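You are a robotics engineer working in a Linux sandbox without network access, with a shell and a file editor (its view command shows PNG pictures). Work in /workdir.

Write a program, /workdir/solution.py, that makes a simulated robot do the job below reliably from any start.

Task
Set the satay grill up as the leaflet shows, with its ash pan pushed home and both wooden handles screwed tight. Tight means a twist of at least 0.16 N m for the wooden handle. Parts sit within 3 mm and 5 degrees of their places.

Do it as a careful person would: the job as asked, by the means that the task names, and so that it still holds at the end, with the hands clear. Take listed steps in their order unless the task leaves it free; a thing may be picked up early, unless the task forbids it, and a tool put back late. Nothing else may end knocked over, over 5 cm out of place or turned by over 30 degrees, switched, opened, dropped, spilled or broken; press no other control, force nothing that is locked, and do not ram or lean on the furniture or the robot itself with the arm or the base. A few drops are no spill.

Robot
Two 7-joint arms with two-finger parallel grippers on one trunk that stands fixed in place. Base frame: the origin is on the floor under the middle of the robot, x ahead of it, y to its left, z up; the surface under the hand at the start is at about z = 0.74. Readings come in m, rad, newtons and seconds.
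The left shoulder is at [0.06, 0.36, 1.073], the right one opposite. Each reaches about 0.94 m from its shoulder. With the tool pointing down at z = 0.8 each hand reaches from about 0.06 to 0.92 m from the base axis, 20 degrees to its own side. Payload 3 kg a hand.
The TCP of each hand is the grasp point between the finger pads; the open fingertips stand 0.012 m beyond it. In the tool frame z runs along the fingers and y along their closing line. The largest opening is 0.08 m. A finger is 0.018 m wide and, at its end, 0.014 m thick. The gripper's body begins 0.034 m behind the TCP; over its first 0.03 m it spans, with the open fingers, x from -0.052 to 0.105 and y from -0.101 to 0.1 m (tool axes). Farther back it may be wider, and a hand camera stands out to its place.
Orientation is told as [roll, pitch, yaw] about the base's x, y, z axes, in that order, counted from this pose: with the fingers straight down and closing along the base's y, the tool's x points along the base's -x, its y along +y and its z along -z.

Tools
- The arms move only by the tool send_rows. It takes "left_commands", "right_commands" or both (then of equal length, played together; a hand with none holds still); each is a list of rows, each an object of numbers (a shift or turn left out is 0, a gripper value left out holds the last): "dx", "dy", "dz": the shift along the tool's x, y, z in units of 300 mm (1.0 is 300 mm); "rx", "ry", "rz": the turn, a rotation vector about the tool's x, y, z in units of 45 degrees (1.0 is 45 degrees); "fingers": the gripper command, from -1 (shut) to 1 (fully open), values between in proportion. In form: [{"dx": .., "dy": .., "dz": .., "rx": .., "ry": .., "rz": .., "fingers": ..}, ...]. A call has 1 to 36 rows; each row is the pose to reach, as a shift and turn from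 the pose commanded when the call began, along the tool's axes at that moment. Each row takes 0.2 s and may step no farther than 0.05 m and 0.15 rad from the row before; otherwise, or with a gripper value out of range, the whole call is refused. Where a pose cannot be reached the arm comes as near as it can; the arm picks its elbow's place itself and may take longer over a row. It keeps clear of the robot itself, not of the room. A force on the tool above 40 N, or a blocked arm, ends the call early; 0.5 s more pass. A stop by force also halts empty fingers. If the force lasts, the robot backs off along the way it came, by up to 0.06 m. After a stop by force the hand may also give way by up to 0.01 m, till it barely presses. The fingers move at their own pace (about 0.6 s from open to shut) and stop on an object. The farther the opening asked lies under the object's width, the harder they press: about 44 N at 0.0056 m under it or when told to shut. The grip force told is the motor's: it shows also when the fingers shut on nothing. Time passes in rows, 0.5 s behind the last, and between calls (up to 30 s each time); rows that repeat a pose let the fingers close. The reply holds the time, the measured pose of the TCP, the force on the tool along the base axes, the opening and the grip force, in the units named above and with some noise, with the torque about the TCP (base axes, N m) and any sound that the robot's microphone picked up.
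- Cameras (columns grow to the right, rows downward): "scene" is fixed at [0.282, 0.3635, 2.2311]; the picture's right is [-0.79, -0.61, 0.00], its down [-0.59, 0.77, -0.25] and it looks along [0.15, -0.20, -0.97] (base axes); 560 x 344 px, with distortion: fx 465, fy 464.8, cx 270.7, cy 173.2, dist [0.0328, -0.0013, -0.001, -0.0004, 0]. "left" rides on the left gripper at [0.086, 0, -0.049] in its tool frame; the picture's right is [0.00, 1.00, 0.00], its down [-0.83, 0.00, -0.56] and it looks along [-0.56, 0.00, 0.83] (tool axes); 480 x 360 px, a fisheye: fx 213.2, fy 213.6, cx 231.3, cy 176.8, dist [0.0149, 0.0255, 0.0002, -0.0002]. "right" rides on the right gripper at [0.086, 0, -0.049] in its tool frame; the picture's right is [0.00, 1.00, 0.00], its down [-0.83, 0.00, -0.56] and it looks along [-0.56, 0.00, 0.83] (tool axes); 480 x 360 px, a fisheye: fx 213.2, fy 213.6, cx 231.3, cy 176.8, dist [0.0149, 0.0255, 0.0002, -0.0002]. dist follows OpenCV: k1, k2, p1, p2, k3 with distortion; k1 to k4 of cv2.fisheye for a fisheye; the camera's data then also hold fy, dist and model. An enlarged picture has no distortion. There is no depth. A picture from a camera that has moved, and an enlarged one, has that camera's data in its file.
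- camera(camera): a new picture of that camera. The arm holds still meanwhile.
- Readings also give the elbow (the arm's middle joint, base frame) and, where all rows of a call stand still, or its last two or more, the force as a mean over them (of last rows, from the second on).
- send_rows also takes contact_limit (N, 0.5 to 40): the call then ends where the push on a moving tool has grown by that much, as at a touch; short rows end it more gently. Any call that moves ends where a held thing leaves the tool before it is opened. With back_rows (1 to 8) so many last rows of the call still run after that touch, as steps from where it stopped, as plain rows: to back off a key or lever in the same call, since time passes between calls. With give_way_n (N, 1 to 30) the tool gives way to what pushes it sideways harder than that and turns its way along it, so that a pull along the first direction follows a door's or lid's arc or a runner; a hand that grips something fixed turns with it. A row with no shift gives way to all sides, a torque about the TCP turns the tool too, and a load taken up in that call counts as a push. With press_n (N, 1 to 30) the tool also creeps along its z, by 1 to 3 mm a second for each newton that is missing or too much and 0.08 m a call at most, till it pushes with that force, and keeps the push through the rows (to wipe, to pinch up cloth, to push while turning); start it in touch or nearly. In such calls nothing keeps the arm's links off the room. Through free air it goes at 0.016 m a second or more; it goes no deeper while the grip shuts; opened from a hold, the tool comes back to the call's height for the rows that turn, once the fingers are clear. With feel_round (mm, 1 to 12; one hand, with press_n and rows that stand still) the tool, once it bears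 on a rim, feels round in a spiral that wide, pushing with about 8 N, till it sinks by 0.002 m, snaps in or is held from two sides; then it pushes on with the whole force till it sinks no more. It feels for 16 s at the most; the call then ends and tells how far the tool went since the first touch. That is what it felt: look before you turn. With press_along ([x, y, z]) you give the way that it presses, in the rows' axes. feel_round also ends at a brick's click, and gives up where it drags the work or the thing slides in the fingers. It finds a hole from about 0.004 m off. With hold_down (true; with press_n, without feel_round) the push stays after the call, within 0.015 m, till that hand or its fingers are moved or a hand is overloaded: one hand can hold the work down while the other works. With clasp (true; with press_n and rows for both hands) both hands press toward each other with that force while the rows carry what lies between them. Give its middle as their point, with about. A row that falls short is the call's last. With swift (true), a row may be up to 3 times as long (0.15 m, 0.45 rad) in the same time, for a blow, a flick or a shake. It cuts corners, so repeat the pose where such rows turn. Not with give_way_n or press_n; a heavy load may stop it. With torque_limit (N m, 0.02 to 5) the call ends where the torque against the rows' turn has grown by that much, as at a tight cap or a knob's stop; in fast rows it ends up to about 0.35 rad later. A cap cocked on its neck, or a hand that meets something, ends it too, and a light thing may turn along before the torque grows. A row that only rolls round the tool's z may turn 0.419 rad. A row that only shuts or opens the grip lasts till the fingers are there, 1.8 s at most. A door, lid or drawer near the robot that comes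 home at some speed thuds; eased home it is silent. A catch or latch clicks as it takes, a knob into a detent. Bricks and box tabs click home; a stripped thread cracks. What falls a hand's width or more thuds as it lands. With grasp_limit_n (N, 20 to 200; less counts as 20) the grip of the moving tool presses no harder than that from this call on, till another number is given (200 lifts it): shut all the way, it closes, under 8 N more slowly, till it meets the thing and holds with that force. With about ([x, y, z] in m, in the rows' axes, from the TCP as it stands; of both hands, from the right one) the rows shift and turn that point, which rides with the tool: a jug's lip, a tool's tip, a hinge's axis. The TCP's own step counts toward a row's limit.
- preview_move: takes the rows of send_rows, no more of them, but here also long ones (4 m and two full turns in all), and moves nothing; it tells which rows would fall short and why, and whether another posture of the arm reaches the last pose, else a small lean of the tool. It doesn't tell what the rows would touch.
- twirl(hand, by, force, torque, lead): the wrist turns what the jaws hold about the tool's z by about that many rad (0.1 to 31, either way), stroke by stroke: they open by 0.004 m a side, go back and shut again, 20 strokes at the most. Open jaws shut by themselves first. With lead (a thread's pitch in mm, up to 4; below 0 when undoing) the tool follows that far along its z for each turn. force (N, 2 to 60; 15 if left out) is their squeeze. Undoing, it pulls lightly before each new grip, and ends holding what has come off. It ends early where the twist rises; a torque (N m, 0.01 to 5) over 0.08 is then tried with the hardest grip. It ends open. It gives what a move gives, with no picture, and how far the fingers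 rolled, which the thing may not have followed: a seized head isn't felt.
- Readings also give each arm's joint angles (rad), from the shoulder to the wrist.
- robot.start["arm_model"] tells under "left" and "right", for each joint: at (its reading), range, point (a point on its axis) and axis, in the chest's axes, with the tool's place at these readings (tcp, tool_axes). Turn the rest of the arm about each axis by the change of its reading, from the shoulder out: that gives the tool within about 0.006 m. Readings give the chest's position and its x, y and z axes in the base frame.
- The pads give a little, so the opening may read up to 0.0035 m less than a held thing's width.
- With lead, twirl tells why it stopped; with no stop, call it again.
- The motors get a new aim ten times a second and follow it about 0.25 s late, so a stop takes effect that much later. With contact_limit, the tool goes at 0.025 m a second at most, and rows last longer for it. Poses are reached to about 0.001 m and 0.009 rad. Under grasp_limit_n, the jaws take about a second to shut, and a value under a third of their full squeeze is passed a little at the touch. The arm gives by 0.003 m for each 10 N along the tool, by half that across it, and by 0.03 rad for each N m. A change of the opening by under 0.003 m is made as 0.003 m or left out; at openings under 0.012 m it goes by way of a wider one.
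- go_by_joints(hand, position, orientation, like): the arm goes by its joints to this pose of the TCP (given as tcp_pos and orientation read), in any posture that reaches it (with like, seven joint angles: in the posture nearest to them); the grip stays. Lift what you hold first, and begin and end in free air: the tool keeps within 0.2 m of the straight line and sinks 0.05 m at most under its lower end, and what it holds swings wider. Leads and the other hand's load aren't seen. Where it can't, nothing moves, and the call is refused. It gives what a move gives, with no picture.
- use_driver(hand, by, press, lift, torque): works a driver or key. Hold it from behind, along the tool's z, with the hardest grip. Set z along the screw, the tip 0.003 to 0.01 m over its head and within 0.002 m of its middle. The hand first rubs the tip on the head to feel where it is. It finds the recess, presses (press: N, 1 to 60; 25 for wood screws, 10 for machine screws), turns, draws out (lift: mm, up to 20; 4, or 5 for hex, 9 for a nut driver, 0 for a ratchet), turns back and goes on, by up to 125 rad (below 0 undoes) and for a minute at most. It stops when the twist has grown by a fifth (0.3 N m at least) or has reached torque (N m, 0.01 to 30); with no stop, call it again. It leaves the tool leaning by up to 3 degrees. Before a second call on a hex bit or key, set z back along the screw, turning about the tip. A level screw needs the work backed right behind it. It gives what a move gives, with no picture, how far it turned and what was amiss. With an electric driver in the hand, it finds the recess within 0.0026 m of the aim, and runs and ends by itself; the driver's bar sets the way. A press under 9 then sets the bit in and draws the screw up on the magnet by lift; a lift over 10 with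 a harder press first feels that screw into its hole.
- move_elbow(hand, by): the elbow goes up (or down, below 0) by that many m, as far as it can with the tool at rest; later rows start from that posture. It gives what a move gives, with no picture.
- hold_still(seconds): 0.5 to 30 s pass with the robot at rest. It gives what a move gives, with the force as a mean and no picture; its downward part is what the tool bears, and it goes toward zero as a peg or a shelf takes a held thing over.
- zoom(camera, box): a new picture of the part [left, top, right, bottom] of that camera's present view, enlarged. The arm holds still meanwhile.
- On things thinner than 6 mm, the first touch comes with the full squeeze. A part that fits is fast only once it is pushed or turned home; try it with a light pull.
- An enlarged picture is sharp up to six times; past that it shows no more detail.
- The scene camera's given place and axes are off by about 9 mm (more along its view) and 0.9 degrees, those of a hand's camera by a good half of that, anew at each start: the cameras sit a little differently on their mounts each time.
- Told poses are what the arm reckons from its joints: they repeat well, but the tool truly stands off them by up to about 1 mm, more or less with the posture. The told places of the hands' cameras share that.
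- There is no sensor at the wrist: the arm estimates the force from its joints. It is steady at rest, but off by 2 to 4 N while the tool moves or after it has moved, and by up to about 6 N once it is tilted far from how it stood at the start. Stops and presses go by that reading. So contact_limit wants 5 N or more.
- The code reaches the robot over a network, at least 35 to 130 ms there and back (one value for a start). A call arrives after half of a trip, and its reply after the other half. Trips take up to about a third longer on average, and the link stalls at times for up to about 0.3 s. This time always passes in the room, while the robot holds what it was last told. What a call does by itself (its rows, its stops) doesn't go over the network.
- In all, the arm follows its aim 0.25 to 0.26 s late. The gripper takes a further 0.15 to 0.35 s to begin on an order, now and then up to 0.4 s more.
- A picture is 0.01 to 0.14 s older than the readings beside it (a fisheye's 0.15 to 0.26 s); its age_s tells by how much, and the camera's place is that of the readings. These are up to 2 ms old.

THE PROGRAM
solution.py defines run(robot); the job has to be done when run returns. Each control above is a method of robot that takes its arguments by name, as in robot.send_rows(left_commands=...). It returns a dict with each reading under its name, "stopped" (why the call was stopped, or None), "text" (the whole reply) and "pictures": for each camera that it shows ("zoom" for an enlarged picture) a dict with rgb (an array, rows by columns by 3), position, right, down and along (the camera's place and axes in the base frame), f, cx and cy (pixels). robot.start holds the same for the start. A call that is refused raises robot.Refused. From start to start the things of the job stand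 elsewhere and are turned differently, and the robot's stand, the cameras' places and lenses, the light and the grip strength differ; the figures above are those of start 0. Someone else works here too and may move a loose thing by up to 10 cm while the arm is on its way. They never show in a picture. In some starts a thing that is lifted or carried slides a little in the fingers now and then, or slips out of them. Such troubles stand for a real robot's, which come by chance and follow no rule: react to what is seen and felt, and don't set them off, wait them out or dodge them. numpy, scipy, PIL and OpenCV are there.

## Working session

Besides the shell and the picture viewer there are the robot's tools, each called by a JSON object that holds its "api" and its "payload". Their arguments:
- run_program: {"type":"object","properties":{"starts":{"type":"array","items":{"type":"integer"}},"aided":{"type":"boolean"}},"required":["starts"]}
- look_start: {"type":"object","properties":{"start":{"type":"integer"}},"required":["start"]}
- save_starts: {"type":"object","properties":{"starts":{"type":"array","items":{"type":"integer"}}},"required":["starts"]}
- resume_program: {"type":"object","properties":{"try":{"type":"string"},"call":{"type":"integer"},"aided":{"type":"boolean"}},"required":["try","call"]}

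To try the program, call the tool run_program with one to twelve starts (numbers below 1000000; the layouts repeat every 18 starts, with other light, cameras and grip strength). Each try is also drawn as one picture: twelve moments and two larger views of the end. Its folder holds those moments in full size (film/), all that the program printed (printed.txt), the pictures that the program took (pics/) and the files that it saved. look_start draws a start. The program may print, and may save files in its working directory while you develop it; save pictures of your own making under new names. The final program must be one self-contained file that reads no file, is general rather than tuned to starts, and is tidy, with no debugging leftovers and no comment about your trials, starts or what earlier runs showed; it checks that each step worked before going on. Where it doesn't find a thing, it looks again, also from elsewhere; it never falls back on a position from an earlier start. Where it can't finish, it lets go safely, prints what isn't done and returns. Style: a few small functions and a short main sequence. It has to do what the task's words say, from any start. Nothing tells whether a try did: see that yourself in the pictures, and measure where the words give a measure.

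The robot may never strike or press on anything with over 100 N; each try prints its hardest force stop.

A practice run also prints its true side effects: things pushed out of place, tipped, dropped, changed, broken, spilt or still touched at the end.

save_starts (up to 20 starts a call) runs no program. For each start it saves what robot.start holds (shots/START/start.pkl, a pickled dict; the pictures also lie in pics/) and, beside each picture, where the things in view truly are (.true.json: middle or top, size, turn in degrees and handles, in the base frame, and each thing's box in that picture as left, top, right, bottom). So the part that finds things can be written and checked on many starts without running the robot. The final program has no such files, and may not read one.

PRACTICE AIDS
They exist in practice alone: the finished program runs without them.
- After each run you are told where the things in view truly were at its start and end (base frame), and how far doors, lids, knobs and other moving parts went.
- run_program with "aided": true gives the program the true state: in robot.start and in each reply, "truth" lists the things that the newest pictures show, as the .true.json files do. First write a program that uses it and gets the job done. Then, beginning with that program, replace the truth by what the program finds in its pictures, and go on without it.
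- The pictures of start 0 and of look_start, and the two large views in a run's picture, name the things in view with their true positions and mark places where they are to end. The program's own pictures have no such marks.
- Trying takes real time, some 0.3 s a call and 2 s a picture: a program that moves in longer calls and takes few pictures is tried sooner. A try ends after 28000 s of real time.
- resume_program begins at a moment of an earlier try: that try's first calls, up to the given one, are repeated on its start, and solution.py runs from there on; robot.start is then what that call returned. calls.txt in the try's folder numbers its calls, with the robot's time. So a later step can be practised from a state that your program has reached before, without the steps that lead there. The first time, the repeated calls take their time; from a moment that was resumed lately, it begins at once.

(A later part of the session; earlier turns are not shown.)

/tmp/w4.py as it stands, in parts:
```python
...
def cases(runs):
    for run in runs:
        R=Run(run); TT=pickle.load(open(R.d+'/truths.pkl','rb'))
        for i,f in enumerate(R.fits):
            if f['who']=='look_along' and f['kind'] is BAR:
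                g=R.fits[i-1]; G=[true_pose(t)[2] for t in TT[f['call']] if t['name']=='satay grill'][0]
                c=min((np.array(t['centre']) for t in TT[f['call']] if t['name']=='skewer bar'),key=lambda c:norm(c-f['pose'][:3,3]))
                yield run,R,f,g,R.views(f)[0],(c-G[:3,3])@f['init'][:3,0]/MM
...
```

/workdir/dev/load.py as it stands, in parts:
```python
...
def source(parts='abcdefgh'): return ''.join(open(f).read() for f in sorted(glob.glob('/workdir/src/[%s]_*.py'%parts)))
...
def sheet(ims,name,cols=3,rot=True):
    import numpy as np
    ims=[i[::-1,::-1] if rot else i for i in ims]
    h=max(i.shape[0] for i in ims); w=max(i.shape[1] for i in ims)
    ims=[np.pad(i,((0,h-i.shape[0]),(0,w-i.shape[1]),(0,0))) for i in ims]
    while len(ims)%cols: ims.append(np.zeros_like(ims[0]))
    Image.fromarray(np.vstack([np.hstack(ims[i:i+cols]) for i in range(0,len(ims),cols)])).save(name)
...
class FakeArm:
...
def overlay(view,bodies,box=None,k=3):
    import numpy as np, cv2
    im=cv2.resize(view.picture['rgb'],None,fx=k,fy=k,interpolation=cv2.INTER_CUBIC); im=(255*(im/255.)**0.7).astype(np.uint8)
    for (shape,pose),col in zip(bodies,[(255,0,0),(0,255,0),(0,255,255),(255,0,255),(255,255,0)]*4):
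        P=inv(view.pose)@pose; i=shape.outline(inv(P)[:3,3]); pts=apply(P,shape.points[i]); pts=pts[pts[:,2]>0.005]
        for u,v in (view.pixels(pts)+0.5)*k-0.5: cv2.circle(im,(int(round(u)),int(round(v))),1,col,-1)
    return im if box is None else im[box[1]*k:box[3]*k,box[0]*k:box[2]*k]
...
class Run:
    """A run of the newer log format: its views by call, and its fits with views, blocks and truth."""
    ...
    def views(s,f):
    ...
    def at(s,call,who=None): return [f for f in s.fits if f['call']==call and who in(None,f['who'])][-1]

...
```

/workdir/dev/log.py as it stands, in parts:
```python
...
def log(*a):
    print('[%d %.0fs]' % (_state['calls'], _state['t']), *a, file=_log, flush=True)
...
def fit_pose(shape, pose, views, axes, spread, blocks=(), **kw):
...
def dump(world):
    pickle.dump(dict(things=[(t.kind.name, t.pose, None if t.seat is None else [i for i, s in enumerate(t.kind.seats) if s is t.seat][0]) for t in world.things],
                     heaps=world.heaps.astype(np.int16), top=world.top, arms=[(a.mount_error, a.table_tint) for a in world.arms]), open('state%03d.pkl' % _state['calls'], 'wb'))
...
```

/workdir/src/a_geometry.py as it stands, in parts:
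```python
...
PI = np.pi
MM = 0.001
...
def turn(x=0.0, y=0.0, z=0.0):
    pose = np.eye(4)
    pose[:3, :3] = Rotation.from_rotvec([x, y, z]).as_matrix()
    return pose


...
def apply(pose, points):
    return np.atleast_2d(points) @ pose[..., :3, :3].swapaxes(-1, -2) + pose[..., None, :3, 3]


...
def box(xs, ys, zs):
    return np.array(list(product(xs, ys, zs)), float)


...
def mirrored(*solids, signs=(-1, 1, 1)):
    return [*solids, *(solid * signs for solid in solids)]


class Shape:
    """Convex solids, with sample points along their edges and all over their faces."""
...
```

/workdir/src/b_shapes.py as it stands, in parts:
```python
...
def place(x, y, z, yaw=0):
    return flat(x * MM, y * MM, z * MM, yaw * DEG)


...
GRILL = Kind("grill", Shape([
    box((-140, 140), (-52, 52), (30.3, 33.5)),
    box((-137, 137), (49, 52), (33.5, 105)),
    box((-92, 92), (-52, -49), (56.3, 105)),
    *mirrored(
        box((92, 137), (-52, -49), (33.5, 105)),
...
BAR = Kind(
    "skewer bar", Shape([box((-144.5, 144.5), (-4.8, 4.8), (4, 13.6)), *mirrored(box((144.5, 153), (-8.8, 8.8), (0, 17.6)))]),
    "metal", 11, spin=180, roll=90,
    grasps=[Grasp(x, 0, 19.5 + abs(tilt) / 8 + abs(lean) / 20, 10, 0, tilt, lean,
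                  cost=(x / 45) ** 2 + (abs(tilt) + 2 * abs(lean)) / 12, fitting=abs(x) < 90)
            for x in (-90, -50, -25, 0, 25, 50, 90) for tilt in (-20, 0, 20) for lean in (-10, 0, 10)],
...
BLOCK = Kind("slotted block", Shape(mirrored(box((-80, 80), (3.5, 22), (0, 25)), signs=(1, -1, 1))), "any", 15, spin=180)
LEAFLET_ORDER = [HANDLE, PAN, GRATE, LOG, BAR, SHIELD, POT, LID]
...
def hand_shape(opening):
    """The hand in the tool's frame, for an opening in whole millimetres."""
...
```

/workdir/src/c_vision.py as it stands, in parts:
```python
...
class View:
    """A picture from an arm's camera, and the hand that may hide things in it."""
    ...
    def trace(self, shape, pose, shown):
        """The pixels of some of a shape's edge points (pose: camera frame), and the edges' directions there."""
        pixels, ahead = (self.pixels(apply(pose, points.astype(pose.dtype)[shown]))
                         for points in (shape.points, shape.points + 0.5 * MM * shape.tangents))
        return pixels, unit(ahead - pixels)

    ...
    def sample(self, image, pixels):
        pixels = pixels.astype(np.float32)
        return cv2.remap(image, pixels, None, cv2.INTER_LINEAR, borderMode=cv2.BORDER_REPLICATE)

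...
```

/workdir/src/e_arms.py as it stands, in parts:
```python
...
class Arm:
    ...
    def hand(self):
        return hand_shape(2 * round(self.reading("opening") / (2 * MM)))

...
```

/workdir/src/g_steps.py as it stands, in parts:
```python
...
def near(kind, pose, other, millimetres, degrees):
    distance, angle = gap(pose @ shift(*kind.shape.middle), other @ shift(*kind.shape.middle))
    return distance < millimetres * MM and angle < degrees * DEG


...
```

View /workdir/pics/w4.png

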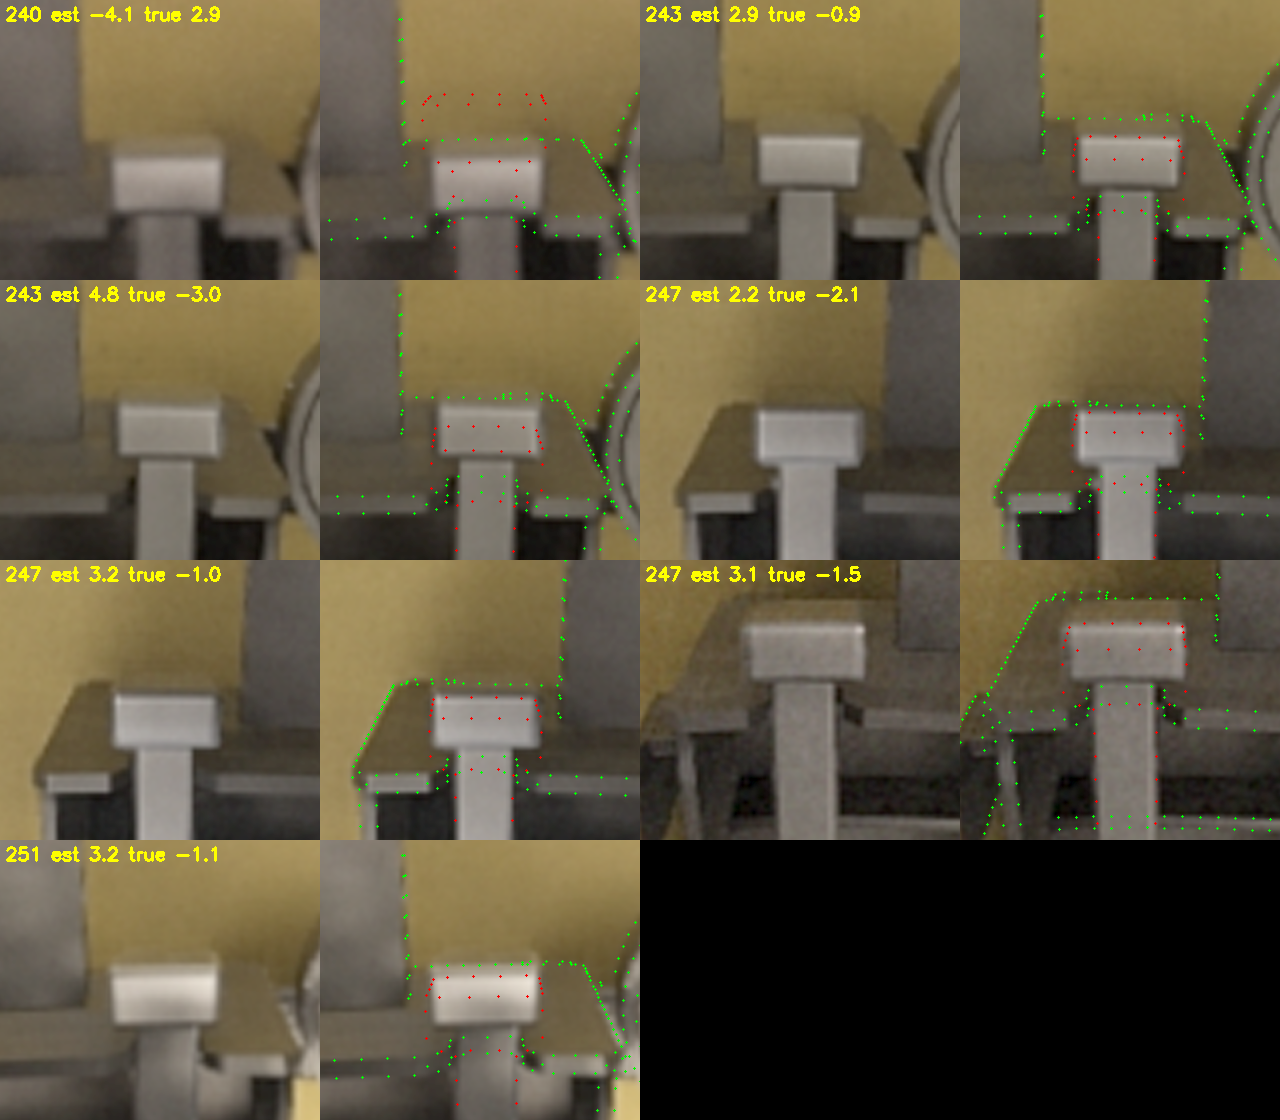

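```bash
cd /workdir; cat src/a_geometry.py | sed -n 1,174p
```

```text
"""Sets the satay grill up as its leaflet shows.

Every part is known by its shape. The hand cameras find the parts and fit these shapes to
the edges in their pictures; a planner then picks a hand and a grasp that are in reach and
clear of everything else. Poses are 4x4 matrices in the base frame; lengths are in metres,
except in the shape tables, which are in millimetres.
"""
from contextlib import suppress
from dataclasses import dataclass
from functools import cache
from itertools import cycle, islice, product

import cv2
import numpy as np
from numpy.linalg import inv, norm
from scipy.ndimage import gaussian_filter1d
from scipy.sparse.csgraph import dijkstra
from scipy.spatial import ConvexHull
from scipy.spatial.distance import cdist
from scipy.spatial.transform import Rotation

PI = np.pi
MM = 0.001
DEG = PI / 180
MM_AND_DEG = np.repeat([MM, DEG], 3)


class Trouble(Exception):
    """A step did not go as planned."""


# ---------------------------------------------------------------- poses and shapes

def shift(x=0.0, y=0.0, z=0.0):
    pose = np.eye(4)
    pose[:3, 3] = x, y, z
    return pose


def turn(x=0.0, y=0.0, z=0.0):
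    pose = np.eye(4)
    pose[:3, :3] = Rotation.from_rotvec([x, y, z]).as_matrix()
    return pose


def flat(x, y, z, yaw):
    return shift(x, y, z) @ turn(z=yaw)


def nudge(twist):
    return shift(*twist[:3]) @ turn(*twist[3:])


def twist_of(pose):
    return np.r_[pose[:3, 3], Rotation.from_matrix(pose[:3, :3]).as_rotvec()]


def yaw_of(pose):
    return np.arctan2(pose[1, 0], pose[0, 0])


def apply(pose, points):
    return np.atleast_2d(points) @ pose[..., :3, :3].swapaxes(-1, -2) + pose[..., None, :3, 3]


def dot(a, b):
    return (a * b).sum(-1, keepdims=True)


def unit(vectors):
    return vectors / (norm(vectors, axis=-1, keepdims=True) + 1e-9)


def gap(a, b):
    """The distance and the angle between two poses."""
    twist = twist_of(inv(a) @ b)
    return norm(twist[:3]), norm(twist[3:])


def between(a, b, count):
    """Poses at even steps on the straight way from a to b, with b as the last."""
    twist = twist_of(inv(a) @ b)
    return [a @ nudge(twist * i / count) for i in range(1, count + 1)]


def in_batches(function, poses, size=60, axis=0):
    """Applies a function to a few poses at a time, which saves memory."""
    return np.concatenate([function(poses[i:i + size]) for i in range(0, len(poses), size)], axis)


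def box(xs, ys, zs):
    return np.array(list(product(xs, ys, zs)), float)


def prism(xs, outline):
    return np.array([(x, y, z) for x in xs for y, z in outline], float)


def lathe(*profile, sides=range(32)):
    angles = np.array(sides) * PI / 16
    return np.array([(r * np.cos(a), r * np.sin(a), z) for r, z in profile for a in angles])


def tube(*section):
    return [lathe(*section, sides=(i, i + 1)) for i in range(32)]


def mirrored(*solids, signs=(-1, 1, 1)):
    return [*solids, *(solid * signs for solid in solids)]


class Shape:
    """Convex solids, with sample points along their edges and all over their faces."""

    def __init__(self, solids, step=4):
        self.solids = [solid * MM for solid in solids]
        hulls = [ConvexHull(solid) for solid in self.solids]
        planes = [np.unique(hull.equations.round(7), axis=0) for hull in hulls]
        self.planes = np.vstack(planes)
        self.firsts = np.cumsum([0] + [len(p) for p in planes[:-1]])
        edges = np.array([edge for hull in hulls for edge in self.edges(hull, step * MM)])
        points, _, one, two = edges.transpose(1, 0, 2)
        bare = np.ones(len(edges), bool)
        for a, b in ((one, two), (two, one)):
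            inward = a * (a * b).sum(1, keepdims=True) - b
            inward /= norm(inward, axis=1, keepdims=True)
            bare &= self.distance(points + 0.2 * MM * (inward + a / 2)) > 0
        self.points, self.tangents, self.one, self.two = edges[bare].transpose(1, 0, 2)
        skin = np.vstack([self.points] + [self.skin(hull) for hull in hulls])
        self.cloud = skin[np.unique((skin / (6 * MM)).round(), axis=0, return_index=True)[1]]
        self.sketch = self.cloud[np.linspace(0, len(self.cloud) - 1, 160).astype(int)]
        self.middle = (skin.min(0) + skin.max(0)) / 2
        self.radius = norm(skin - self.middle, axis=1).max()

    @staticmethod
    def edges(hull, step):
        normals = hull.equations[:, :3]
        for i, j in ((i, j) for i, others in enumerate(hull.neighbors) for j in others if i < j):
            if normals[i] @ normals[j] < 0.9999:
                a, b = hull.points[np.intersect1d(hull.simplices[i], hull.simplices[j])]
                count = max(1, round(norm(b - a) / step))
                for t in (np.arange(count) + 0.5) / count:
                    yield a + t * (b - a), (b - a) / norm(b - a), normals[i], normals[j]

    @staticmethod
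    def skin(hull):
        points = [hull.points]
        for corners in hull.points[hull.simplices]:
            count = int(norm(corners - corners[[1, 2, 0]], axis=1).max() / (6 * MM)) + 1
            i, j = np.triu_indices(count + 1)
            points.append(np.c_[i, j - i, count - j] @ corners / count)
        return np.vstack(points)

    def distance(self, points):
        """How far at least each point lies outside the shape (below 0: inside)."""
        heights = points @ self.planes[:, :3].T + self.planes[:, 3]
        return np.maximum.reduceat(heights, self.firsts, axis=1).min(1)

    def hides(self, points, eye, margin=0.0):
        """Whether the shape, grown by the margin, lies between each point and the eye."""
        here = points @ self.planes[:, :3].T + self.planes[:, 3] - margin
        rate = (eye - points) @ self.planes[:, :3].T + 1e-12
        enter = np.maximum.reduceat(np.where(rate < 0, -here / rate, 0), self.firsts, axis=1)
        leave = np.minimum.reduceat(np.where(rate > 0, -here / rate, 2), self.firsts, axis=1)
        return ((enter.clip(0) < leave) & (leave < 1)).any(1)

    def outline(self, eye):
        """The indices of the edge points that show from the eye."""
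        one, two = (((eye - self.points) * n).sum(1) > 0 for n in (self.one, self.two))
        sharp = (self.one * self.two).sum(1) < 0.8
        shown = np.flatnonzero((one != two) | (one & sharp))
        lifted = self.points + 0.1 * MM * (self.one + self.two)
        return shown[~self.hides(lifted[shown], eye)]
```

```bash
cd /workdir; cat > /tmp/w5.py <<'E'
exec(open('/tmp/w4.py').read().split("if __name__")[0])
import os
C=[]
for run,R,f,g,v,true in cases(sorted(os.path.basename(p) for p in glob.glob('runs/031_*'))):
    C.append((run,f,g,v.picture,v.pose,v.hand[1],true))
pickle.dump([(r,dict(init=f['init'],pose=f['pose'],q=f['q'],blocks=f['blocks'],call=f['call']),dict(init=g['init'],pose=g['pose'],q=g['q']),p,P,h,t) for r,f,g,p,P,h,t in C],open('/tmp/along.pkl','wb'))
print(len(C))
E
timeout 550 python /tmp/w5.py
```

```text
44
```

```bash
cd /workdir; cat > /tmp/w6.py <<'E'
exec(open('/workdir/dev/load.py').read()); exec(source('abcd'))
C=pickle.load(open('/tmp/along.pkl','rb')); K={k.name:k for k in LEAFLET_ORDER+[GRILL,BLOCK]}
CAP=Shape([box((-153,-144.5),(-8.8,8.8),(17.4,17.6))],1)
CAPS=Shape(mirrored(box((144.5,153),(-8.8,8.8),(17.4,17.6))),1)
for run,f,g,pic,P,h,true in C:
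    a=FakeArm('left'); v=View(pic,a); a.mount_error=inv(v.told)@P; v.hand=(hand_shape(18),h)
    bar=f['init']; near=bar if norm((bar@place(-150,0,0))[:3,3]-P[:3,3])<norm((bar@place(150,0,0))[:3,3]-P[:3,3]) else bar@turn(z=PI)
    s=1 if near is bar else -1
    out=[]
    for shape,sp in ((CAP,(3,0.6,0,0,0,0)),(CAP,(3,1,0,0,0,0)),(CAPS,(3,0.6,0,0,0,0))):
        p,q=fit_pose(shape,near,[v],near,sp); out.append('%5.1f %.2f'%(s*(inv(near)@p)[0,3]/MM-true,q))
    print(run[-3:],f['call'],'true %5.1f'%true,'old %5.1f %.2f'%((inv(bar)@f['pose'])[0,3]/MM-true,f['q']),'|',' | '.join(out),'grill q %.2f'%g['q'],np.round(apply(inv(near),P[:3,3])[0]/MM))
E
timeout 550 python /tmp/w6.py
```

```text
217 116 true   2.1 old   0.1 0.96 |   0.5 0.78 |   0.5 0.74 |  -7.1 0.71 grill q 0.77 [-186.    5.  157.]
217 124 true   0.1 old   0.2 0.94 |   0.3 0.73 |   0.3 0.73 |   0.2 0.79 grill q 0.76 [-186.    4.  157.]
217 156 true  -0.2 old   0.9 0.92 |   1.4 0.72 |   1.3 0.76 |   1.3 0.79 grill q 0.75 [-177.   -0.  150.]
234 51 true   1.1 old   1.1 0.95 |   1.2 0.77 |   1.2 0.77 |  -4.3 0.80 grill q 0.82 [-180.   -3.  151.]
234 59 true  -0.9 old   0.2 0.94 |   0.2 0.76 |   0.2 0.77 |   0.0 0.89 grill q 0.83 [-179.   -5.  150.]
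237 52 true   1.2 old   0.4 0.94 |   0.7 0.74 |   0.7 0.72 |   0.7 0.84 grill q 0.80 [-180.    1.  146.]
237 60 true  -0.8 old   1.1 0.91 |   1.2 0.74 |   1.2 0.76 |   1.2 0.74 grill q 0.82 [-180.    1.  145.]
237 86 true   0.7 old  -0.2 0.91 |   1.5 0.76 |   1.5 0.73 |   1.5 0.81 grill q 0.80 [-180.    0.  146.]
238 55 true   2.7 old   0.6 0.97 |   1.3 0.80 |   1.3 0.78 |  -2.7 0.86 grill q 0.80 [-179.   -2.  154.]
238 65 true  -0.4 old   1.5 0.95 |   1.8 0.73 |   1.7 0.78 |   1.7 0.80 grill q 0.80 [-179.   -3.  152.]
238 91 true   2.0 old   1.2 0.96 |   1.7 0.77 |   1.7 0.77 |   1.6 0.81 grill q 0.80 [-180.   -3.  153.]
238 100 true  -2.0 old   2.0 0.93 |   2.2 0.80 |   2.2 0.80 |   2.2 0.78 grill q 0.80 [-180.   -2.  153.]
240 51 true   2.9 old  -7.1 0.86 |   1.2 0.66 |   1.2 0.65 |   1.1 0.70 grill q 0.73 [-169.    2.  144.]
240 61 true   3.4 old  -0.8 0.90 |   0.4 0.74 |   0.4 0.72 |  -7.9 0.57 grill q 0.72 [-172.    3.  144.]
240 69 true   1.4 old  -0.7 0.88 |   0.5 0.66 |   0.5 0.64 |   0.5 0.63 grill q 0.74 [-169.    2.  143.]
240 100 true  -2.1 old   1.1 0.89 |   1.4 0.76 |   1.4 0.76 |   1.4 0.72 grill q 0.67 [-184.    5.  149.]
241 54 true   3.0 old  -0.5 0.93 |   0.1 0.73 |   0.1 0.72 |   0.0 0.82 grill q 0.79 [-180.   -1.  147.]
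241 62 true  -0.0 old   0.7 0.92 |   0.9 0.74 |   0.9 0.74 |   0.8 0.80 grill q 0.79 [-181.    0.  147.]
241 91 true  -2.1 old  -0.0 0.96 |  -3.1 0.84 |  -3.1 0.84 |  -3.1 0.85 grill q 0.76 [-180.    0.  148.]
241 100 true  -0.1 old   0.5 0.95 |   0.7 0.74 |   0.7 0.77 |   0.6 0.84 grill q 0.77 [-180.   -1.  146.]
243 57 true   1.0 old   0.6 0.95 |   0.6 0.77 |   0.6 0.89 |  -5.1 0.70 grill q 0.78 [-182.   -1.  151.]
243 67 true  -0.9 old   3.8 0.93 |   0.3 0.81 |   0.3 0.72 |   0.2 0.88 grill q 0.77 [-182.   -2.  151.]
243 77 true  -3.0 old   7.8 0.90 |   8.1 0.66 |   8.1 0.66 |   8.2 0.71 grill q 0.78 [-182.   -2.  151.]
243 116 true  -0.6 old  -0.1 0.94 |  -0.2 0.89 |  -0.2 0.89 |  -0.2 0.90 grill q 0.77 [-181.   -2.  152.]
246 54 true   0.2 old   0.1 0.95 |   0.9 0.70 |   0.9 0.70 |   0.9 0.84 grill q 0.84 [-176.   -6.  148.]
246 103 true   0.7 old   0.3 0.96 |   1.6 0.73 |   1.6 0.73 |  -2.3 0.77 grill q 0.82 [-176.   -6.  148.]
247 56 true  -2.1 old   4.3 0.92 |   1.0 0.65 |   1.0 0.76 |   1.0 0.89 grill q 0.84 [-178.   -2.  152.]
247 66 true  -2.9 old   1.0 0.92 |   1.2 0.68 |   1.2 0.68 |   1.1 0.84 grill q 0.85 [-178.   -0.  152.]
247 74 true  -1.0 old   4.2 0.94 |   0.7 0.74 |   0.7 0.76 |   0.6 0.88 grill q 0.85 [-179.   -2.  152.]
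247 108 true  -1.5 old   4.6 0.88 |   0.6 0.86 |   0.6 0.86 |   0.6 0.71 grill q 0.75 [-183.    3.  146.]
247 118 true  -3.5 old   0.9 0.92 |   0.8 0.86 |   0.8 0.86 |   0.8 0.62 grill q 0.76 [-182.    1.  147.]
247 127 true  -0.4 old   0.5 0.92 |   0.6 0.81 |   0.6 0.81 |   0.6 0.51 grill q 0.76 [-183.    2.  146.]
248 55 true  -1.0 old   1.0 0.95 |   1.1 0.80 |   1.1 0.80 |   1.1 0.89 grill q 0.80 [-177.    3.  159.]
248 83 true   3.1 old  -0.7 0.92 |  -0.1 0.86 |  -0.1 0.86 |  -4.1 0.86 grill q 0.78 [-177.    2.  159.]
248 91 true   1.1 old  -0.6 0.92 |  -0.7 0.82 |  -0.7 0.84 |  -0.8 0.91 grill q 0.78 [-178.    3.  159.]
249 57 true   3.1 old   0.2 0.93 |   0.7 0.80 |   0.7 0.80 |   0.7 0.80 grill q 0.77 [-181.   -3.  148.]
249 65 true   0.1 old   0.4 0.93 |   0.7 0.73 |   0.7 0.74 |   0.6 0.85 grill q 0.77 [-182.   -3.  149.]
249 117 true   3.2 old   0.5 0.95 |   0.8 0.73 |   0.8 0.76 |   0.8 0.85 grill q 0.75 [-183.   -3.  148.]
249 125 true  -0.8 old   0.6 0.96 |   0.9 0.76 |   0.9 0.77 |   0.8 0.86 grill q 0.75 [-182.   -1.  149.]
251 56 true   2.8 old  -0.5 0.90 |   1.3 0.72 |   1.3 0.73 |  -3.2 0.93 grill q 0.79 [-178.    4.  147.]
251 64 true   0.8 old   1.1 0.94 |   1.2 0.74 |   1.2 0.72 |   1.2 0.86 grill q 0.79 [-177.    4.  146.]
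251 73 true  -1.1 old   4.3 0.93 |   1.1 0.66 |   1.1 0.66 |   1.1 0.82 grill q 0.78 [-176.    4.  146.]
251 107 true   2.1 old   0.7 0.85 |   1.1 0.77 |   1.1 0.78 |   1.1 0.89 grill q 0.79 [-179.    3.  145.]
251 115 true   0.1 old   0.7 0.87 |   0.9 0.73 |   0.9 0.73 |   0.9 0.85 grill q 0.77 [-179.    2.  143.]
```

```bash
cd /workdir; cat > /tmp/w7.py <<'E'
exec(open('/workdir/dev/load.py').read()); exec(source('abcd'))
C=pickle.load(open('/tmp/along.pkl','rb')); K={k.name:k for k in LEAFLET_ORDER+[GRILL,BLOCK]}
CAP=Shape([box((-152.3,-143.7),(-8.8,8.8),(17.4,17.6))],1)
def contrast(view,shape,poses,power):
    pixels,along=view.trace(shape,inv(view.pose)@poses,slice(None))
    across=along[...,::-1]*(1,-1)
    return (norm(np.log(view.sample(view.image,pixels+across)/view.sample(view.image,pixels-across)),axis=2)**power).mean(1)
E_=[]
for run,f,g,pic,P,h,true in C:
    a=FakeArm('left'); v=View(pic,a); a.mount_error=inv(v.told)@P; v.hand=(hand_shape(18),h)
    bar=f['init']; near=bar if norm((bar@place(-150,0,0))[:3,3]-P[:3,3])<norm((bar@place(150,0,0))[:3,3]-P[:3,3]) else bar@turn(z=PI)
    s=1 if near is bar else -1
    out=[]; X=np.arange(-8,8,0.2); Y=np.arange(-1.5,1.6,0.5); e=[]
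    for power in (1,0.5):
        c=contrast(v,CAP,near@np.array([place(x,y,0) for x in X for y in Y]),power).reshape(len(X),-1).max(1); i=c.argmax(); second=c[abs(X-X[i])>2].max()
        out.append('%5.1f %.2f ratio %.2f'%(s*X[i]-true,c[i],second/c[i])); e.append(s*X[i]-true)
    E_.append(e)
    print(run[-3:],f['call'],s,'true %5.1f'%true,'|',' | '.join(out))
print(np.mean(E_,0),np.std(E_,0))
E
timeout 550 python /tmp/w7.py
```

```text
217 116 1 true   2.1 |  -1.1 1.10 ratio 0.48 |  -1.1 1.03 ratio 0.67
217 124 1 true   0.1 |  -1.1 1.19 ratio 0.66 |  -1.3 1.07 ratio 0.73
217 156 1 true  -0.2 |   0.2 1.49 ratio 0.46 |   0.4 1.17 ratio 0.63
234 51 1 true   1.1 |   0.3 1.17 ratio 0.56 |  -0.5 1.05 ratio 0.62
234 59 1 true  -0.9 |  -0.9 1.27 ratio 0.72 |  -0.9 1.11 ratio 0.74
237 52 1 true   1.2 |  -0.4 1.12 ratio 0.66 |  -0.4 1.01 ratio 0.81
237 60 1 true  -0.8 |   0.2 1.33 ratio 0.61 |   0.2 1.10 ratio 0.73
237 86 1 true   0.7 |   0.5 1.15 ratio 0.69 |   0.5 1.05 ratio 0.82
238 55 1 true   2.7 |   0.3 1.32 ratio 0.51 |   0.3 1.09 ratio 0.62
238 65 1 true  -0.4 |   1.0 1.06 ratio 0.59 |   1.0 0.99 ratio 0.74
238 91 1 true   2.0 |   0.8 1.37 ratio 0.63 |   0.6 1.09 ratio 0.70
238 100 1 true  -2.0 |   1.2 1.40 ratio 0.57 |   1.2 1.13 ratio 0.67
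240 51 1 true   2.9 |  -0.5 0.86 ratio 0.56 |  -0.5 0.90 ratio 0.71
240 61 1 true   3.4 |  -0.8 0.95 ratio 0.52 |  -0.8 0.95 ratio 0.70
240 69 1 true   1.4 |  -1.0 0.95 ratio 0.46 |  -1.0 0.93 ratio 0.62
240 100 1 true  -2.1 |   0.5 1.32 ratio 0.54 |   0.5 1.12 ratio 0.70
241 54 1 true   3.0 |  -0.8 1.30 ratio 0.58 |  -0.8 1.11 ratio 0.70
241 62 1 true  -0.0 |  -0.2 1.39 ratio 0.52 |   0.0 1.13 ratio 0.70
241 91 1 true  -2.1 |  -1.1 1.10 ratio 0.72 |  -1.1 1.01 ratio 0.84
241 100 1 true  -0.1 |  -0.1 1.40 ratio 0.54 |  -0.1 1.14 ratio 0.69
243 57 1 true   1.0 |  -0.4 1.01 ratio 0.48 |  -0.6 0.94 ratio 0.65
243 67 1 true  -0.9 |  -1.1 1.04 ratio 0.69 |  -1.1 0.96 ratio 0.76
243 77 1 true  -3.0 |  -0.8 0.91 ratio 0.60 |  -0.8 0.93 ratio 0.68
243 116 1 true  -0.6 |  -1.2 1.22 ratio 0.58 |  -1.2 1.08 ratio 0.71
246 54 1 true   0.2 |  -0.0 1.43 ratio 0.48 |  -0.2 1.15 ratio 0.64
246 103 1 true   0.7 |   0.5 1.53 ratio 0.48 |   0.5 1.19 ratio 0.63
247 56 1 true  -2.1 |   0.5 1.29 ratio 0.51 |   0.5 1.09 ratio 0.69
247 66 1 true  -2.9 |   0.1 1.17 ratio 0.55 |  -0.3 1.03 ratio 0.65
247 74 1 true  -1.0 |   0.0 1.36 ratio 0.53 |  -0.6 1.11 ratio 0.65
247 108 1 true  -1.5 |  -0.3 1.27 ratio 0.51 |  -0.3 1.10 ratio 0.62
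247 118 1 true  -3.5 |  -0.1 1.28 ratio 0.49 |  -0.1 1.11 ratio 0.62
247 127 1 true  -0.4 |  -0.4 1.13 ratio 0.51 |  -0.4 1.04 ratio 0.64
248 55 1 true  -1.0 |  -0.6 1.04 ratio 0.84 |  -0.6 0.98 ratio 0.85
248 83 1 true   3.1 |  -1.1 1.27 ratio 0.56 |  -1.1 1.10 ratio 0.71
248 91 1 true   1.1 |  -1.5 1.10 ratio 0.69 |  -1.5 1.03 ratio 0.77
249 57 1 true   3.1 |  -0.1 1.12 ratio 0.59 |  -0.1 1.00 ratio 0.70
249 65 1 true   0.1 |  -0.3 1.33 ratio 0.50 |  -0.3 1.11 ratio 0.65
249 117 1 true   3.2 |   0.0 1.40 ratio 0.55 |   0.0 1.15 ratio 0.71
249 125 1 true  -0.8 |  -0.0 1.38 ratio 0.49 |  -0.2 1.13 ratio 0.64
251 56 1 true   2.8 |  -0.8 1.13 ratio 0.61 |  -1.0 1.03 ratio 0.78
251 64 1 true   0.8 |  -0.8 1.10 ratio 0.55 |  -0.8 1.03 ratio 0.70
251 73 1 true  -1.1 |  -1.1 1.15 ratio 0.61 |  -1.1 1.04 ratio 0.71
251 107 1 true   2.1 |   0.1 1.61 ratio 0.54 |  -0.3 1.21 ratio 0.63
251 115 1 true   0.1 |  -0.1 1.68 ratio 0.43 |  -0.1 1.27 ratio 0.59
[-0.28983753 -0.35801935] [0.63453027 0.62833612]
```

```bash
cd /workdir; cut -c1-210 runs/031_start217/log.txt | grep -v "fit side\|fit own" | head -90
```

```text
[0 0s] START 07:52:41 vm 2 /workdir/runs/031_start217
[0 0s] LOOK_ROUND
[28 71s] TAKE_STOCK
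[28 71s]   anywhere wind shield at [0.886, -0.029, 0.748] in grill [81.0, 184.0, 8.0] err [323.0, -523.3, -39.9] tilt 0/87.3 yaw -35.0/-90.9
[28 71s]   found grill grate pan log log pot lid handle handle bar bar block shield [[-0.9, 1.5, 1.5, -0.3, 0.2, 0.2], [3.3, 2.3, -8.1, 0.3, -0.1, 0.1]] cpu 109
[28 71s] INSTALL skewer bar
[28 71s] PICK skewer bar right grasp [31] from [0.636, -0.296, 0.74] to [0.674, 0.056, 0.841] seat dq [[0.2, -0.2], [-0.0, 0.0]]
[31 107s]    fit refit skewer bar q 0.73 chg [0.6, -4.0, 0.0, 0.0, 0.0, 0.2] err [58.6, 13.6, -0.2] tilt 0/0.0 yaw 10.0/10.5
[35 111s]    fit refit skewer bar q 0.63 chg [0.7, -4.0, 0.0, 0.0, 0.0, 0.0] err [64.3, 10.6, -0.2] tilt 0/0.0 yaw 10.0/10.5
[39 116s]    fit refit_load skewer bar q 0.91 chg [-0.0, -0.3, -0.2, 0.0, -0.2, -0.2] err [64.0, 11.2, -0.6] tilt 0/0.4 yaw 10.0/10.8
[39 116s]    fit wide skewer bar q 0.93 chg [-0.1, -0.2, 0.5, 0.0, -4.0, -0.1] err [64.8, 11.5, -1.3] tilt 0/4.2 yaw 10.0/10.7
[39 116s] FIT_IN
[40 121s] OFFSET 0.0
[42 121s]    fit refit_load skewer bar q 0.60 chg [-0.1, 0.7, -2.1, 0.0, -0.3, -0.1] err [1.7, 64.1, 1.0] tilt 0/0.6 yaw 89.0/89.0
[42 121s]    fit wide skewer bar q 0.61 chg [1.1, 0.8, -2.4, -0.0, -0.4, -0.2] err [1.5, 62.9, 1.3] tilt 0/0.7 yaw 89.0/89.0
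[45 123s]    fit refit_load skewer bar q 0.62 chg [0.0, 0.1, -0.2, 0.0, -0.1, 0.0] err [1.8, 64.5, 1.0] tilt 0/0.4 yaw 89.0/89.1
[45 123s]    fit wide skewer bar q 0.62 chg [-4.9, 0.1, -0.2, 0.0, -0.1, 0.1] err [1.9, 69.5, 1.0] tilt 0/0.4 yaw 89.0/89.1
[48 127s] PUSH_HOME right
[51 129s]    fit refit_load skewer bar q 0.66 chg [-0.1, -0.1, 0.8, 0.0, 0.5, -0.1] err [1.2, 64.0, -0.3] tilt 1/0.7 yaw 88.0/88.8
[51 129s]    fit wide skewer bar q 0.66 chg [-5.8, -0.1, 0.9, 0.1, 0.7, -0.0] err [1.4, 69.7, -0.5] tilt 1/0.8 yaw 88.0/88.7
[55 133s]    fit check_seated skewer bar q 0.24 chg [0.0, 0.1, -3.3, 0.0, 0.1, -0.0] err [2.8, 66.8, 17.9] tilt 18/0.1 yaw 88.0/88.8
[55 133s]    fit check_seated_wide skewer bar q 0.41 chg [2.6, 9.2, -6.0, 0.3, -0.0, -0.4] err [-6.3, 69.6, 15.2] tilt 18/0.2 yaw 88.0/88.4
[55 133s] TROUBLE in install no way was found to fit the skewer bar
[55 133s] LET_GO
[59 139s] LOOK_ROUND
[68 166s]    move_elbow {'hand': 'left', 'by': 0.2}  left hand out of reach, approached as far as the arm can: row 1 [([0.1, -0.8, 1.0], 0.08)]
[77 185s]    move_elbow {'hand': 'right', 'by': 0.2}  right hand out of reach, approached as far as the arm can: row 1 [([1.7, -0.8, 1.3], 0.08)]
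[83 200s]    move_elbow {'hand': 'right', 'by': 0.2}  right hand out of reach, approached as far as the arm can: row 1 [([1.7, -0.4, 1.7], 0.08)]
[90 214s] TAKE_STOCK
[90 214s]   anywhere skewer bar at [0.671, -0.013, 0.83] in grill [69.0, -31.0, 90.0] err [1.0, -0.9, 0.5] tilt 18/17.9 yaw 88.0/-91.5
[90 214s]   anywhere wind shield at [0.829, -0.038, 0.79] in grill [91.0, 127.0, 50.0] err [265.9, -532.3, 2.0] tilt 0/20.8 yaw -35.0/-90.3
[90 214s]   found grill grate pan log log pot lid handle handle bar bar shield [[-0.9, 1.5, 1.5, -0.3, 0.2, 0.2], [3.3, 2.3, -8.1, 0.3, -0.1, 0.1]] cpu 106
[90 214s] INSTALL skewer bar
[90 214s] PICK skewer bar right grasp [11] from [0.67, -0.016, 0.821] to [0.674, 0.056, 0.841] seat dq [[0.5, -0.5], [0.9, -0.8]]
[93 250s]    fit refit skewer bar q 0.66 chg [-0.9, -0.4, 0.0, 0.0, -0.0, 0.3] err [0.1, -1.4, 0.5] tilt 18/17.9 yaw 88.0/88.8
[96 253s]    fit refit skewer bar q 0.61 chg [-0.5, -0.7, 0.0, 0.0, 0.0, -0.2] err [-0.4, -2.0, 0.5] tilt 18/17.9 yaw 88.0/88.6
[100 259s]    fit refit_load skewer bar q 0.71 chg [-1.4, 0.4, -1.0, 0.0, -0.3, 0.1] err [-0.8, -0.9, 0.5] tilt 22/22.6 yaw 88.0/88.0
[100 259s]    fit wide skewer bar q 0.59 chg [-9.8, 0.5, 1.0, 0.1, -0.0, 0.1] err [-0.3, 7.5, -1.3] tilt 22/22.8 yaw 88.0/88.0
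[100 259s] FIT_IN
[101 262s] OFFSET -2.5
[103 262s]    fit refit_load skewer bar q 0.83 chg [0.9, 0.1, -0.6, 0.0, 0.2, -0.1] err [-0.6, -2.6, 0.7] tilt 1/0.3 yaw 89.0/89.1
[103 262s]    fit wide skewer bar q 0.82 chg [2.3, 0.1, -1.1, -0.0, 0.1, -0.1] err [-0.6, -4.1, 0.7] tilt 1/0.3 yaw 89.0/89.1
[106 263s]    fit refit_load skewer bar q 0.84 chg [-1.3, 0.3, -0.1, -0.0, -0.0, -0.1] err [-0.6, -1.4, 0.7] tilt 1/0.4 yaw 89.0/89.2
[106 263s]    fit wide skewer bar q 0.80 chg [-4.1, 0.3, 0.9, -0.1, -0.1, -0.1] err [-0.5, 1.6, 0.8] tilt 1/0.4 yaw 89.0/89.2
[107 265s] PUSH_HOME right
[110 267s]    fit refit_load skewer bar q 0.90 chg [1.7, -0.2, -0.4, 0.1, 0.1, 0.0] err [-0.5, -2.5, 0.4] tilt 1/0.3 yaw 89.0/88.7
[110 267s]    fit wide skewer bar q 0.89 chg [2.7, -0.2, -0.8, 0.2, 0.2, 0.0] err [-0.5, -3.6, 0.4] tilt 1/0.4 yaw 89.0/88.6
[114 272s]    fit check_seated skewer bar q 0.97 chg [0.5, -0.5, 0.0, -0.4, -0.1, -0.0] err [0.5, -2.9, 0.4] tilt 0/0.7 yaw 89.0/88.6
[114 272s] LOOK_ALONG right skewer bar
[116 275s]    fit look_along skewer bar q 0.96 chg [2.2, -0.3, -0.0, -0.0, -0.0, -0.0] err [0.6, -0.8, 0.1] tilt 0/0.2 yaw 89.0/88.7
[116 275s] ALONG -2.2 true [[-2.0, -29.5]]
[122 286s] LOOK_ALONG right skewer bar
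[124 288s]    fit look_along skewer bar q 0.94 chg [0.3, 0.1, -0.0, -0.0, -0.0, 0.0] err [0.1, -0.8, 0.1] tilt 0/0.2 yaw 89.0/88.7
[124 288s] ALONG -0.3 true [[0.0, -29.5]]
[124 288s] PICK skewer bar left grasp [13] from [0.605, -0.213, 0.74] to [0.733, 0.054, 0.842] seat dq [[0.5, -0.5], [0.2, -0.3]]
[129 304s]    fit refit skewer bar q 0.78 chg [-2.2, 1.0, 0.0, 0.0, 0.0, -0.1] err [-0.1, -0.6, -0.2] tilt 0/0.0 yaw 174.0/-6.2
[132 307s]    fit refit skewer bar q 0.82 chg [-2.2, 1.0, 0.0, 0.0, 0.0, -0.1] err [-2.4, 0.3, -0.2] tilt 0/0.0 yaw 174.0/-6.3
[136 313s]    fit refit_load skewer bar q 0.89 chg [-1.4, -0.4, -0.0, 0.0, -0.8, -0.1] err [-1.4, -0.6, 0.8] tilt 0/0.9 yaw 174.0/-6.2
[136 313s]    fit wide skewer bar q 0.88 chg [1.1, -0.1, 2.3, 0.0, -3.4, 0.1] err [-3.5, -0.2, 0.8] tilt 0/3.5 yaw 174.0/-6.4
[136 313s] FIT_IN
[137 318s] OFFSET 0.0
[139 318s]    fit refit_load skewer bar q 0.89 chg [-0.5, 0.3, 0.5, -0.1, 3.7, 0.5] err [-0.1, 0.8, 0.2] tilt 4/4.2 yaw 88.0/-91.6
[139 318s]    fit wide skewer bar q 0.89 chg [-0.6, 0.3, 0.4, -0.2, 3.8, 0.4] err [-0.0, 0.7, 0.2] tilt 4/4.3 yaw 88.0/-91.6
[144 322s]    fit refit_load skewer bar q 0.88 chg [-0.3, -0.1, -0.4, -0.1, -0.1, -0.2] err [-0.4, 0.9, 1.0] tilt 0/0.3 yaw 88.0/-91.7
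[144 322s]    fit wide skewer bar q 0.89 chg [-0.4, -0.2, -0.5, -0.1, -0.1, -0.2] err [-0.4, 0.8, 1.0] tilt 0/0.4 yaw 88.0/-91.7
[147 325s] PUSH_HOME left
[150 328s]    fit refit_load skewer bar q 0.87 chg [-0.4, 0.0, 0.1, -0.1, 0.0, -0.1] err [-0.3, 0.1, 1.1] tilt 0/0.3 yaw 89.0/-91.2
[150 328s]    fit wide skewer bar q 0.87 chg [-1.6, -0.0, 0.1, -0.1, -0.0, -0.0] err [-0.4, -1.1, 1.2] tilt 0/0.4 yaw 89.0/-91.3
[154 332s]    fit check_seated skewer bar q 0.88 chg [-0.2, 0.4, 0.3, 0.2, -0.1, -0.0] err [-0.2, 0.2, 0.6] tilt 0/0.3 yaw 89.0/-91.2
[154 332s] LOOK_ALONG left skewer bar
[156 334s]    fit look_along skewer bar q 0.92 chg [0.7, 0.3, -0.0, 0.0, 0.0, -0.0] err [0.2, -0.4, 0.5] tilt 0/0.1 yaw 89.0/-91.1
[156 334s] ALONG 0.7 true [[-0.0, 30.5], [0.0, -29.5]]
[156 334s] END 08:17:24 cpu 233
```

```bash
cd /workdir; cat > /tmp/w8.py <<'E'
exec(open('/workdir/dev/load.py').read()); exec(source('abcd'))
R=Run('031_start217'); TT=pickle.load(open(R.d+'/truths.pkl','rb'))
for c in sorted(TT):
    if c<40: print(c,[(t['centre'],t['yaw']) for t in TT[c] if t['name']=='skewer bar'])
ims=[]
for c in (31,35,39):
    f=R.at(c); v=R.views(f)[0]; ims.append(overlay(v,[(BAR.shape,f['pose'])],None,1))
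sheet(ims,'pics/w8.png',3,False)
E
python /tmp/w8.py
```

```text
4 [([0.603, -0.211, 0.749], 174.0), ([0.634, -0.295, 0.749], 10.0)]
6 [([0.603, -0.211, 0.749], 174.0), ([0.634, -0.295, 0.749], 10.0)]
9 [([0.603, -0.211, 0.749], 174.0), ([0.634, -0.295, 0.749], 10.0)]
11 [([0.603, -0.211, 0.749], 174.0), ([0.634, -0.295, 0.749], 10.0)]
13 [([0.603, -0.211, 0.749], 174.0), ([0.634, -0.295, 0.749], 10.0)]
15 [([0.603, -0.211, 0.749], 174.0), ([0.634, -0.295, 0.749], 10.0)]
17 [([0.603, -0.211, 0.749], 174.0), ([0.634, -0.295, 0.749], 10.0)]
19 [([0.603, -0.211, 0.749], 174.0), ([0.634, -0.295, 0.749], 10.0)]
22 [([0.603, -0.211, 0.749], 174.0), ([0.634, -0.295, 0.749], 10.0)]
24 [([0.603, -0.211, 0.749], 174.0), ([0.634, -0.295, 0.749], 10.0)]
26 [([0.603, -0.211, 0.749], 174.0), ([0.634, -0.295, 0.749], 10.0)]
28 [([0.603, -0.211, 0.749], 174.0), ([0.634, -0.295, 0.749], 10.0)]
31 [([0.603, -0.211, 0.749], 174.0), ([0.578, -0.314, 0.749], 10.0)]
35 [([0.603, -0.211, 0.749], 174.0), ([0.573, -0.315, 0.749], 10.0)]
39 [([0.603, -0.211, 0.749], 174.0), ([0.573, -0.315, 0.779], 10.0)]
```

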